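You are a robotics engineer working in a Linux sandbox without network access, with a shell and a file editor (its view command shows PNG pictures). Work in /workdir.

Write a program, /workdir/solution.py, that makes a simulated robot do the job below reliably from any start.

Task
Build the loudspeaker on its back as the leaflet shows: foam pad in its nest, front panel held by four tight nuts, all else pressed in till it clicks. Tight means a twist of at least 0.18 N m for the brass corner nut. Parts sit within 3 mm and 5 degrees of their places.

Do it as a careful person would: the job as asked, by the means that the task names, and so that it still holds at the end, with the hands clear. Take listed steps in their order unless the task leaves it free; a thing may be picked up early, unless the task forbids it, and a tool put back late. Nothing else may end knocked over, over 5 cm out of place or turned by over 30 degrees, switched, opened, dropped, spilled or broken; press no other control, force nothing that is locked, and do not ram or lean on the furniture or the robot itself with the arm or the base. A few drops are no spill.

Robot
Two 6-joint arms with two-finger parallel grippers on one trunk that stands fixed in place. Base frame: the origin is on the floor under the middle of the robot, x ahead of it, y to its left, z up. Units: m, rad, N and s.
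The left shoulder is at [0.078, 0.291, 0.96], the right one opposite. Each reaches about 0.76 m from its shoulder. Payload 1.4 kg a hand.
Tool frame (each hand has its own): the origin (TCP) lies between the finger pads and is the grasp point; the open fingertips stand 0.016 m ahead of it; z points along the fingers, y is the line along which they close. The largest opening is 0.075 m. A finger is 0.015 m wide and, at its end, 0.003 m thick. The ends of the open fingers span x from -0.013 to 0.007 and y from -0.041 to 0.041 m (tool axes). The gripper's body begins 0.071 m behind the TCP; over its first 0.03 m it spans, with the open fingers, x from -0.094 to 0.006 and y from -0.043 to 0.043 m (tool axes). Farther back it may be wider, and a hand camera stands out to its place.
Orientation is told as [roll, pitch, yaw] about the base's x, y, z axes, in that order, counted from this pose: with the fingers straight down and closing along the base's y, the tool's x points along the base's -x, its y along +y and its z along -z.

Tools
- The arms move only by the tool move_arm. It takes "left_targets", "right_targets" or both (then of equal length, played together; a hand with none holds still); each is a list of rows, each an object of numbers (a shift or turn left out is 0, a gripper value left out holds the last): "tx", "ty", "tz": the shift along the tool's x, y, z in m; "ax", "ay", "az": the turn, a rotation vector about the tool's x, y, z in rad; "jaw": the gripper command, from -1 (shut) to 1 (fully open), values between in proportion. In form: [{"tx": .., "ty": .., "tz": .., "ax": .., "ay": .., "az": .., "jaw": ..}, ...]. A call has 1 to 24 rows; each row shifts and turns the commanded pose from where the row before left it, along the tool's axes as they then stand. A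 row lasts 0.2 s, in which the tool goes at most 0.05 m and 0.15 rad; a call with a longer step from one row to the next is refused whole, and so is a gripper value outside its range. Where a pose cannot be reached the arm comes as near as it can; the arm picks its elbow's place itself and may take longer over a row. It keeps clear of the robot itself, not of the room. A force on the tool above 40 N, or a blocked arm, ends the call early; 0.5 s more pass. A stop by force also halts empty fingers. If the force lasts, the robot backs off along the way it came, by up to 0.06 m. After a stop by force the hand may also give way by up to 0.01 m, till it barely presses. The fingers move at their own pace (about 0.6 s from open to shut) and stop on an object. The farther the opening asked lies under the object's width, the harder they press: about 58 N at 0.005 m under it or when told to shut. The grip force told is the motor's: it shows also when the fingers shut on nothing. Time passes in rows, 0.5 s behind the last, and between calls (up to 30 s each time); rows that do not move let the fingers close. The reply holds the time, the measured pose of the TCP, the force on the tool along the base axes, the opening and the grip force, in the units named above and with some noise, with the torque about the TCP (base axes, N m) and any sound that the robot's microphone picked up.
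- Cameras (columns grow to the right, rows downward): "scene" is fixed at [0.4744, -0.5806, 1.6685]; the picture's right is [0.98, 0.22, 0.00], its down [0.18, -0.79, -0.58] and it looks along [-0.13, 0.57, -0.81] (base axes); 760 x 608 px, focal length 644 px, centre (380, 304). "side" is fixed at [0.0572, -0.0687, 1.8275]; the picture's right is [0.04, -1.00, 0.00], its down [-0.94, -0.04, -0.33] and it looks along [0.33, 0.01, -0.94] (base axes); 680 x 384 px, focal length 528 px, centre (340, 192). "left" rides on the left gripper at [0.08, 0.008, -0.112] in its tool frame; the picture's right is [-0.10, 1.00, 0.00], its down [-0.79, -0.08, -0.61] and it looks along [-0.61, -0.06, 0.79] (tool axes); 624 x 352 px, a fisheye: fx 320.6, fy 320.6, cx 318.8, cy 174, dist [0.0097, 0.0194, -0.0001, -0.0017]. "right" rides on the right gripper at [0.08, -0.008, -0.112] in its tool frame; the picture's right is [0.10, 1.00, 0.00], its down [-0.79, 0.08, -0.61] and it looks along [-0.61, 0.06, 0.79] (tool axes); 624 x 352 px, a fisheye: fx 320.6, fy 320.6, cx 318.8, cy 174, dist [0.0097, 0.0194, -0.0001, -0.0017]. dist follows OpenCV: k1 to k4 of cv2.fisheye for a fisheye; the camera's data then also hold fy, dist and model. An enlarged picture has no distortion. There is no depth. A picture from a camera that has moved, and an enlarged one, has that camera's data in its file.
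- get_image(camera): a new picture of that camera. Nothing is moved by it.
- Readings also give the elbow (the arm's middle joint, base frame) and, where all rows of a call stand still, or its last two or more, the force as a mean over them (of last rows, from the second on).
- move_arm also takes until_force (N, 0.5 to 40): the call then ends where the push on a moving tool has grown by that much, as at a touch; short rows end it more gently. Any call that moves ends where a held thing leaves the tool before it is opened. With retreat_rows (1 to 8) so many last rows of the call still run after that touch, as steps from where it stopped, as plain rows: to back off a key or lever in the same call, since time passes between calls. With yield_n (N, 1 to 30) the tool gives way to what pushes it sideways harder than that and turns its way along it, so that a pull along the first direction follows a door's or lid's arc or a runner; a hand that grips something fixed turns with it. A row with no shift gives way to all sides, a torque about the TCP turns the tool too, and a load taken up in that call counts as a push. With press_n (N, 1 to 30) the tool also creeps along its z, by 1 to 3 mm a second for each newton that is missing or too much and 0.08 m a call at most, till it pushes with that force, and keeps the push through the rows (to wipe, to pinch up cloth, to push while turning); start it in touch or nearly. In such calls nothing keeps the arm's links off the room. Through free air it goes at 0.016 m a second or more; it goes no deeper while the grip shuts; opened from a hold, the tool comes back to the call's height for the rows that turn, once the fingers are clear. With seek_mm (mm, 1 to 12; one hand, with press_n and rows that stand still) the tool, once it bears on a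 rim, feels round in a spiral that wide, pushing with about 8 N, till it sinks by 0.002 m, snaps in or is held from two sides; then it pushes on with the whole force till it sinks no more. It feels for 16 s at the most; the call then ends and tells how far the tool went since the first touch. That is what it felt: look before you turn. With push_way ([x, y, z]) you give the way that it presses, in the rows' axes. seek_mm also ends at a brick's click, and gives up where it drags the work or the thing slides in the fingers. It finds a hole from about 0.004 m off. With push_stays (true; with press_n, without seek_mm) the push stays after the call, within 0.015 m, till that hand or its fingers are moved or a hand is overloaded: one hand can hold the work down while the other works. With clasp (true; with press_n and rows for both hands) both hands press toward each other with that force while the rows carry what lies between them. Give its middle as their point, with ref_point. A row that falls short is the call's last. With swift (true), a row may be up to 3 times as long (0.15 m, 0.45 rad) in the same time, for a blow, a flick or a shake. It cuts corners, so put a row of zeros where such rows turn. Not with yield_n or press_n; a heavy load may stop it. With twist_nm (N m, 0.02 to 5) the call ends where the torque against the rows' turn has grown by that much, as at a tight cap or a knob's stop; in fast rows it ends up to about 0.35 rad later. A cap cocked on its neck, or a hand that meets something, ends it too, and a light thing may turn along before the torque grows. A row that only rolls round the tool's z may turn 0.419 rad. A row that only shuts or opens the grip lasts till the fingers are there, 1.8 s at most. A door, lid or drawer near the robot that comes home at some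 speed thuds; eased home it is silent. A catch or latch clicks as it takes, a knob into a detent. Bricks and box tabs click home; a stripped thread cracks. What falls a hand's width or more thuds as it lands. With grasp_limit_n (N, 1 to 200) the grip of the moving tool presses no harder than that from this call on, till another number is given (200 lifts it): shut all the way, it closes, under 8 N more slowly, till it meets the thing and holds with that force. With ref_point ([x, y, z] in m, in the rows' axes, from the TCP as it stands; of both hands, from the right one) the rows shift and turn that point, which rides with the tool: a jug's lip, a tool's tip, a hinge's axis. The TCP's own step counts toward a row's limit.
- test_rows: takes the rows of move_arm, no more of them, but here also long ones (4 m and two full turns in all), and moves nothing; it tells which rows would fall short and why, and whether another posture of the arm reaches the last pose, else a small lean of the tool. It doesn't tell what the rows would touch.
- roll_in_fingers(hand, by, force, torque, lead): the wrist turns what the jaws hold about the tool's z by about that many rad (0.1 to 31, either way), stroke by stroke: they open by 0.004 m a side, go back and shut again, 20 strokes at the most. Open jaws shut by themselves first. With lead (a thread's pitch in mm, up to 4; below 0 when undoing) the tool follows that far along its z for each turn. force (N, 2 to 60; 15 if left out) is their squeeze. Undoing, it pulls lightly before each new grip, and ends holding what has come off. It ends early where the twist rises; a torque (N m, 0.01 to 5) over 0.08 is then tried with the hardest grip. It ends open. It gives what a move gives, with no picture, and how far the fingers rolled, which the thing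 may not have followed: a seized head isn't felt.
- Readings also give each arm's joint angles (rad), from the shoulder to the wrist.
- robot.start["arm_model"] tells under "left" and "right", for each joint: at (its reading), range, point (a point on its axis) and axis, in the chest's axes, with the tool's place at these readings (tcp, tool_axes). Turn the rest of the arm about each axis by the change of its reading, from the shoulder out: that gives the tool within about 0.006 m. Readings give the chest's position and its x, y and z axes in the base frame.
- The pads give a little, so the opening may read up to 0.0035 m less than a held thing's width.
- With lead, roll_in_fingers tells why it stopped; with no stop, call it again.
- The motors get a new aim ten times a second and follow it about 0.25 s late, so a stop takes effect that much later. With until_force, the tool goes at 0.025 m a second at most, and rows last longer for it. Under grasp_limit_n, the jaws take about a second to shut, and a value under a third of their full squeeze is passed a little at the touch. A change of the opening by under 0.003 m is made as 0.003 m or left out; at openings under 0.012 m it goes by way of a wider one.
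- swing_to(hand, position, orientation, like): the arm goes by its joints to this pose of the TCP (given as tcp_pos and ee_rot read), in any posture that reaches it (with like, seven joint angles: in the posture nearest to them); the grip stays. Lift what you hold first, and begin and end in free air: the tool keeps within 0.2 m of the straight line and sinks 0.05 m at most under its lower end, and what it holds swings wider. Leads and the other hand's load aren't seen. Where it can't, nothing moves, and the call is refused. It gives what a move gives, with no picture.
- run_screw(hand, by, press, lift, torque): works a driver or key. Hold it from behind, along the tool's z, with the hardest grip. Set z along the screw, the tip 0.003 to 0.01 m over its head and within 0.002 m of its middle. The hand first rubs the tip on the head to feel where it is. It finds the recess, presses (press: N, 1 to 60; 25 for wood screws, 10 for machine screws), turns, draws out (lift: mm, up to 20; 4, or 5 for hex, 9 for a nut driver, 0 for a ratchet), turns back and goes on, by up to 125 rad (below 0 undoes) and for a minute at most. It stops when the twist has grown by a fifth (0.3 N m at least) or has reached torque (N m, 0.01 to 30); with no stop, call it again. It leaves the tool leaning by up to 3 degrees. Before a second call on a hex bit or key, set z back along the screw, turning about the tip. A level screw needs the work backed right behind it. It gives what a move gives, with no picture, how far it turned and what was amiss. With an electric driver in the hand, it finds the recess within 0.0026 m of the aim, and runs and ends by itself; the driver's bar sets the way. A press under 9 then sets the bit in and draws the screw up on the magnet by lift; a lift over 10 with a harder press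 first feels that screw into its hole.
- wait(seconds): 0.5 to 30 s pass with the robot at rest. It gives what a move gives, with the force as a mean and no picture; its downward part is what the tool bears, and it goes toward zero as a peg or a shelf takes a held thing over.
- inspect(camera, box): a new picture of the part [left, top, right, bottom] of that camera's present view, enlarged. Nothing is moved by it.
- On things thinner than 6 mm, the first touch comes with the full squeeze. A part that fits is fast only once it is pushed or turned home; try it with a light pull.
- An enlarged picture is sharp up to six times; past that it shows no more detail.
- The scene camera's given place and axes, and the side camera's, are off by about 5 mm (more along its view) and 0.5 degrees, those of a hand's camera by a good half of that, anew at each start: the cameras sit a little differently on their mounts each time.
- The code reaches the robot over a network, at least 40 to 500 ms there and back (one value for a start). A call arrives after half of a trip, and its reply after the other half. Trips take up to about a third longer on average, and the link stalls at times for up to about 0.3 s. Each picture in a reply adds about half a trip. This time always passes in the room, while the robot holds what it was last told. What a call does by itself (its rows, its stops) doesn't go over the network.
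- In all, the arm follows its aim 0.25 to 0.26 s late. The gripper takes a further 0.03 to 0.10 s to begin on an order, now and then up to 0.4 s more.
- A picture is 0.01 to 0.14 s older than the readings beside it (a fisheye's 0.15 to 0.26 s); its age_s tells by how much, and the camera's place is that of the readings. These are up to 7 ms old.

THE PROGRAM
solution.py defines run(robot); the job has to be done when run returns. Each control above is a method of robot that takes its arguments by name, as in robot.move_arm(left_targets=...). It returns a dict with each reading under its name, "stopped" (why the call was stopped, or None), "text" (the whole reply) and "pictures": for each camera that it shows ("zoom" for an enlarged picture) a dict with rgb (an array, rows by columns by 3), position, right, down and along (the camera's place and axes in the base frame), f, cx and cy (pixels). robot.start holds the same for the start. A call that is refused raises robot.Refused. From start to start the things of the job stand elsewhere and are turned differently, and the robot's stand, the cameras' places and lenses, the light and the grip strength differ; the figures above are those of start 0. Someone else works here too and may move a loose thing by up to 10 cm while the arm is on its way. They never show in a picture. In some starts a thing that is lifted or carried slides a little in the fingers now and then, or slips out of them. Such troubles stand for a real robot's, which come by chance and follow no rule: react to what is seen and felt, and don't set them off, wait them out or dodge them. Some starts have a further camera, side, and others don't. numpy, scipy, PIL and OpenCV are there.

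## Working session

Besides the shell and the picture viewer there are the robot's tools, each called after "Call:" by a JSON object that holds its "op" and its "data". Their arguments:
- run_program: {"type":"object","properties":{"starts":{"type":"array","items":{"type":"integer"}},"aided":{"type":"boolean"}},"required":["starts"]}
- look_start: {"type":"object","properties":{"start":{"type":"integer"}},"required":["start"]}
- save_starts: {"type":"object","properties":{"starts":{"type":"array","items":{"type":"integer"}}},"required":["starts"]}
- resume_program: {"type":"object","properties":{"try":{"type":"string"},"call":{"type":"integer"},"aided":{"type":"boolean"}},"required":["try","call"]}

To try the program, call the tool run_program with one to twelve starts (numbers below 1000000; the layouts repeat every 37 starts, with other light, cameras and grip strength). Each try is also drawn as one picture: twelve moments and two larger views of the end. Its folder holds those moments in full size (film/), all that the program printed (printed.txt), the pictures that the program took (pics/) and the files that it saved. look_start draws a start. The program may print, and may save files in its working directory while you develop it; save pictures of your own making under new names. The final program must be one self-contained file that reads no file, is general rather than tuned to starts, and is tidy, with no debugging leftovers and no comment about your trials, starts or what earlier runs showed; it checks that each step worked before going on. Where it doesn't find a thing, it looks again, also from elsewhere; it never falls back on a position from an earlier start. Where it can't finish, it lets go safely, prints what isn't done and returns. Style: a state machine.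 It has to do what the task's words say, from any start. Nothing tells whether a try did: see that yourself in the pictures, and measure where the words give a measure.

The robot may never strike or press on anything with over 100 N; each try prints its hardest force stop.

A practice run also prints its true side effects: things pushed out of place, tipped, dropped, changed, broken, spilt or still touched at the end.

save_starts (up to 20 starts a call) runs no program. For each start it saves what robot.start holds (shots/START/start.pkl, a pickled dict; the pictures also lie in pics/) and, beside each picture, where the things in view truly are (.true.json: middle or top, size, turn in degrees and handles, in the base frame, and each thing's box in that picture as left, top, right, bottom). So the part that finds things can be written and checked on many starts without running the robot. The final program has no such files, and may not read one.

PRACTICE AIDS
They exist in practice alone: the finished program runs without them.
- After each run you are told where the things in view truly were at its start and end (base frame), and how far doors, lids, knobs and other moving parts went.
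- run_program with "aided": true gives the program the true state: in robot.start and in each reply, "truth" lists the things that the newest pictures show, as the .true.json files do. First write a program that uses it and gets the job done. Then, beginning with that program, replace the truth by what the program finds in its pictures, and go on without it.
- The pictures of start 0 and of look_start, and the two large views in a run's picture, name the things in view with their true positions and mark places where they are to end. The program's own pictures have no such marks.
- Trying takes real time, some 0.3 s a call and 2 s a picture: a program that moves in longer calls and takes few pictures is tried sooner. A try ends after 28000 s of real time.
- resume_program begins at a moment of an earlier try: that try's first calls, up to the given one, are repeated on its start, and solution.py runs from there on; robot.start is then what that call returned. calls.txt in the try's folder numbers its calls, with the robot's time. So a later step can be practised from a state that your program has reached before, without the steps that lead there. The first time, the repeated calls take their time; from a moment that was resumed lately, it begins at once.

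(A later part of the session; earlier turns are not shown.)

View /workdir/runs/061_start206/film.png

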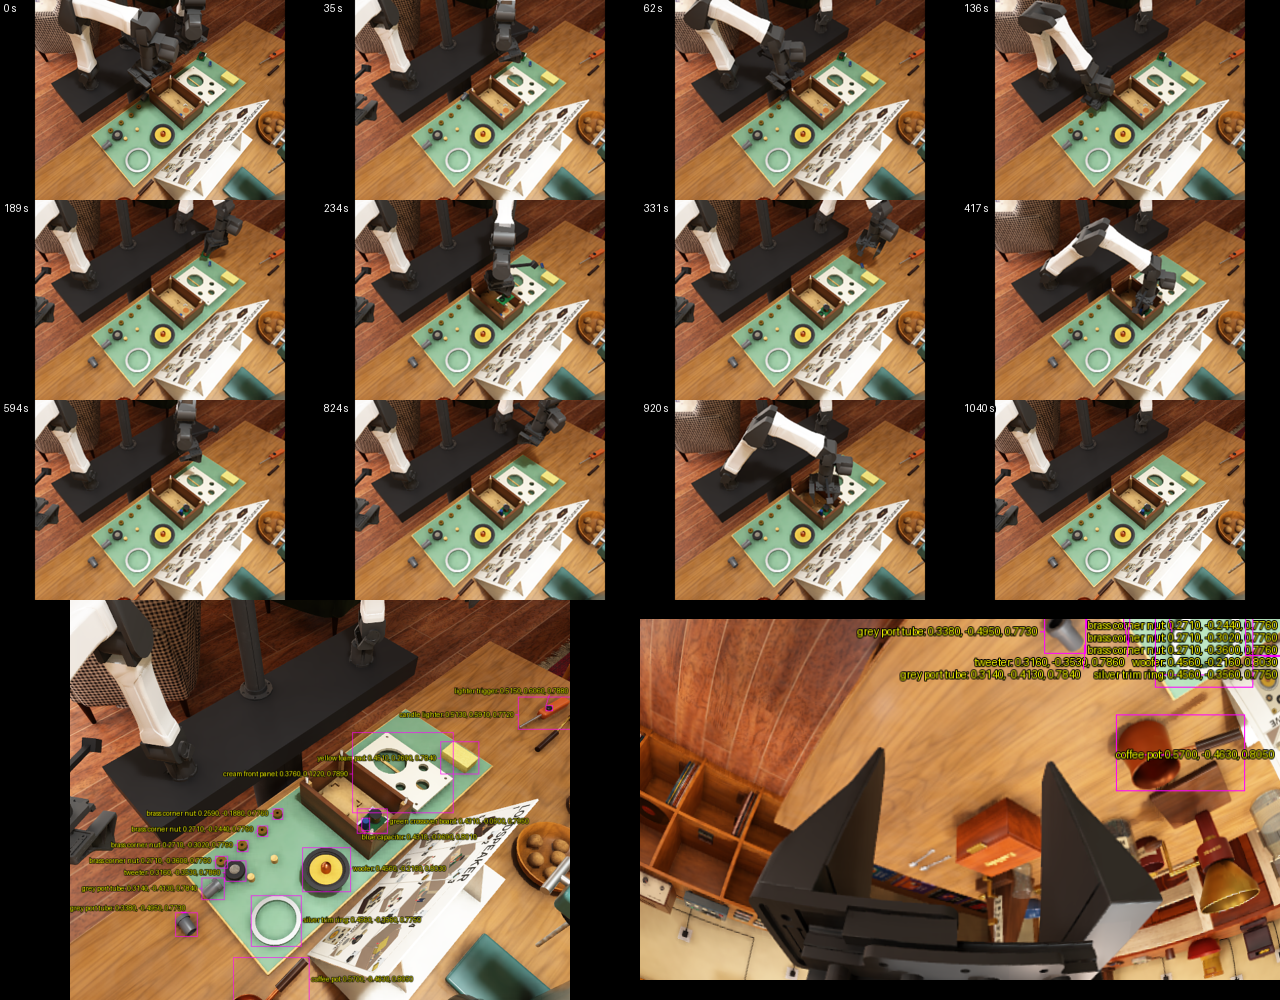

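View /workdir/runs/061_start213/film.png

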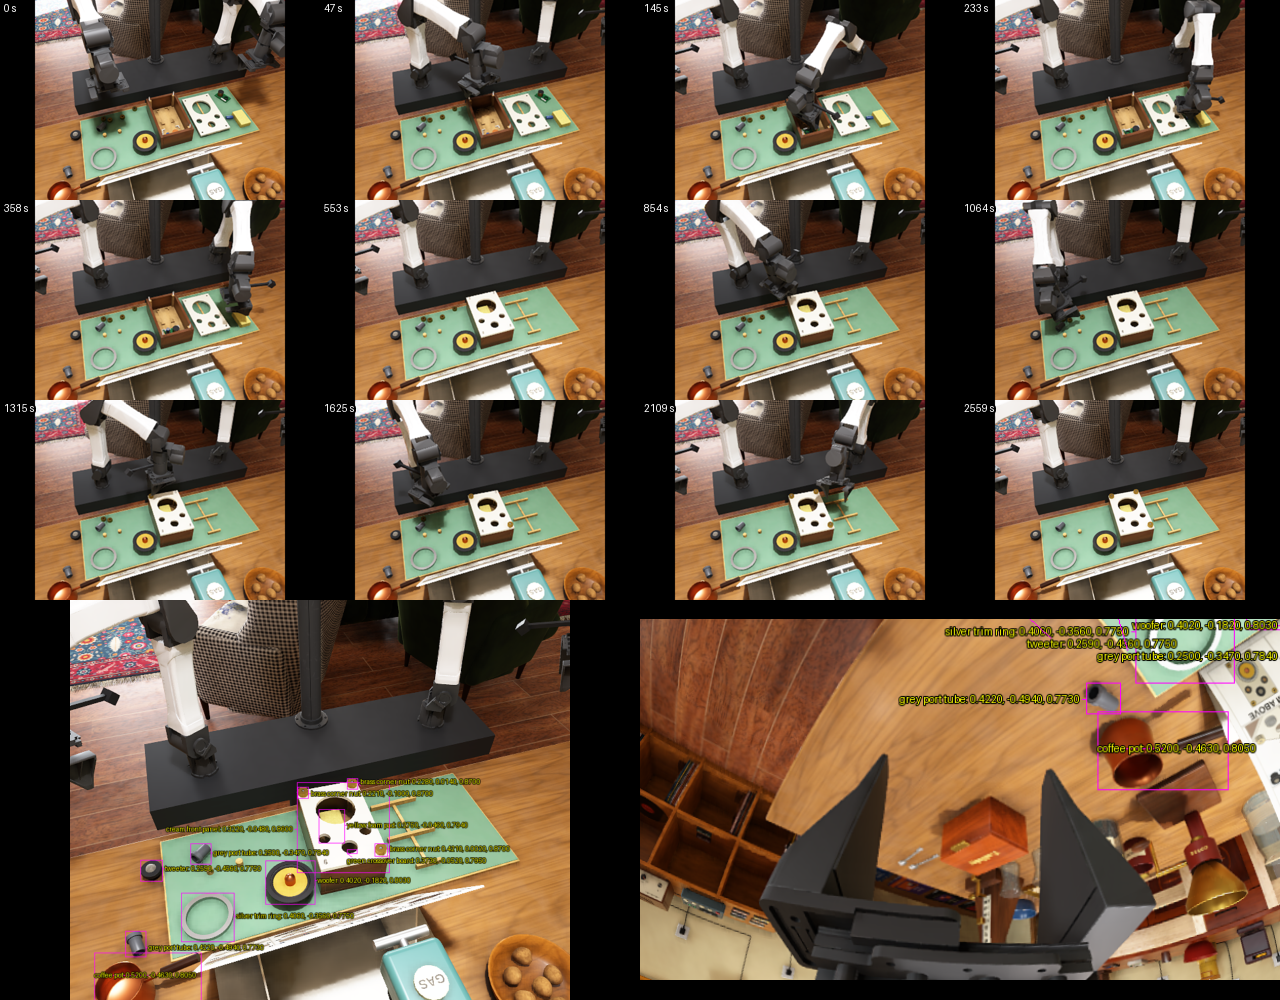

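View /workdir/runs/061_start216/film.png

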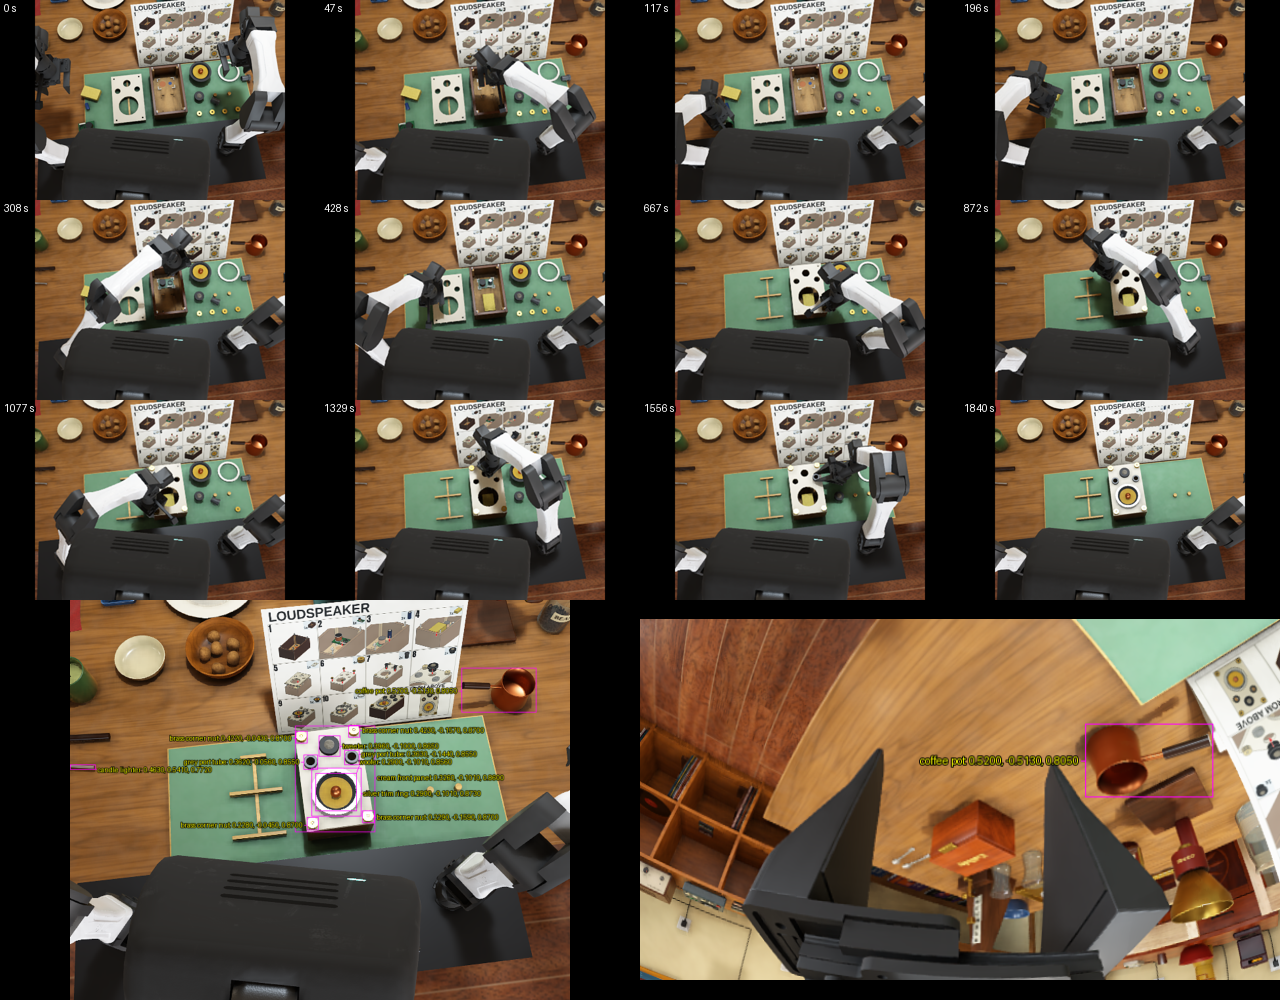

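```bash
cd /workdir; for s in 205 206 207 208 209 210 211 212 213 214 215 216; do echo "== $s"; cat runs/061_start$s/printed.txt; cmp solution.py runs/061_start$s/solution.py; done; grep -c "left the tool" runs/061_start*/printed.txt
```

```text
== 205
tweeter: stopped in row 7 (right hand): the held thing left the tool; the commanded pose is now the measured one
woofer: stopped in row 5 (right hand): the held thing left the tool; the commanded pose is now the measured one
The loudspeaker is built.
== 206
crossover: stopped in row 7 (left hand): the held thing left the tool; the commanded pose is now the measured one
Not done: capacitor, foam, panel, nut, nut, nut, nut, tube, tube, tweeter, woofer, ring (something is in the hand's way)
== 207
The loudspeaker is built.
== 208
The loudspeaker is built.
== 209
crossover: the fingers missed the tube
tube: the tube does not go in
tube: the tube does not go in
tube: the tube does not go in
The loudspeaker is built.
== 210
panel: stopped in row 7 (left hand): the held thing left the tool; the commanded pose is now the measured one
The loudspeaker is built.
== 211
nut: stopped in row 8 (right hand): the held thing left the tool; the commanded pose is now the measured one
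nut: the nut has turned in the fingers
The loudspeaker is built.
== 212
nut: stopped in row 6 (right hand): the held thing left the tool; the commanded pose is now the measured one
tweeter: the tweeter does not go in
The loudspeaker is built.
== 213
nut: a pose is out of the arm's reach
nut: the nut does not go in
nut: the nut does not go in
nut: the nut is not on its stud
nut: the fingers missed the nut
nut: the fingers missed the nut
nut: the fingers missed the nut
Not done: nut, tube, tube, tweeter, woofer, ring (the fingers missed the nut)
== 214
nut: stopped in row 1 (right hand): the held thing left the tool; the commanded pose is now the measured one
The loudspeaker is built.
== 215
nut: stopped in row 1 (right hand): the held thing left the tool; the commanded pose is now the measured one
The loudspeaker is built.
== 216
panel: stopped in row 5 (left hand): the held thing left the tool; the commanded pose is now the measured one
The loudspeaker is built.
runs/061_start205/printed.txt:2
runs/061_start206/printed.txt:1
runs/061_start207/printed.txt:0
runs/061_start208/printed.txt:0
runs/061_start209/printed.txt:0
runs/061_start210/printed.txt:1
runs/061_start211/printed.txt:1
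runs/061_start212/printed.txt:1
runs/061_start213/printed.txt:0
runs/061_start214/printed.txt:1
runs/061_start215/printed.txt:1
runs/061_start216/printed.txt:1
```

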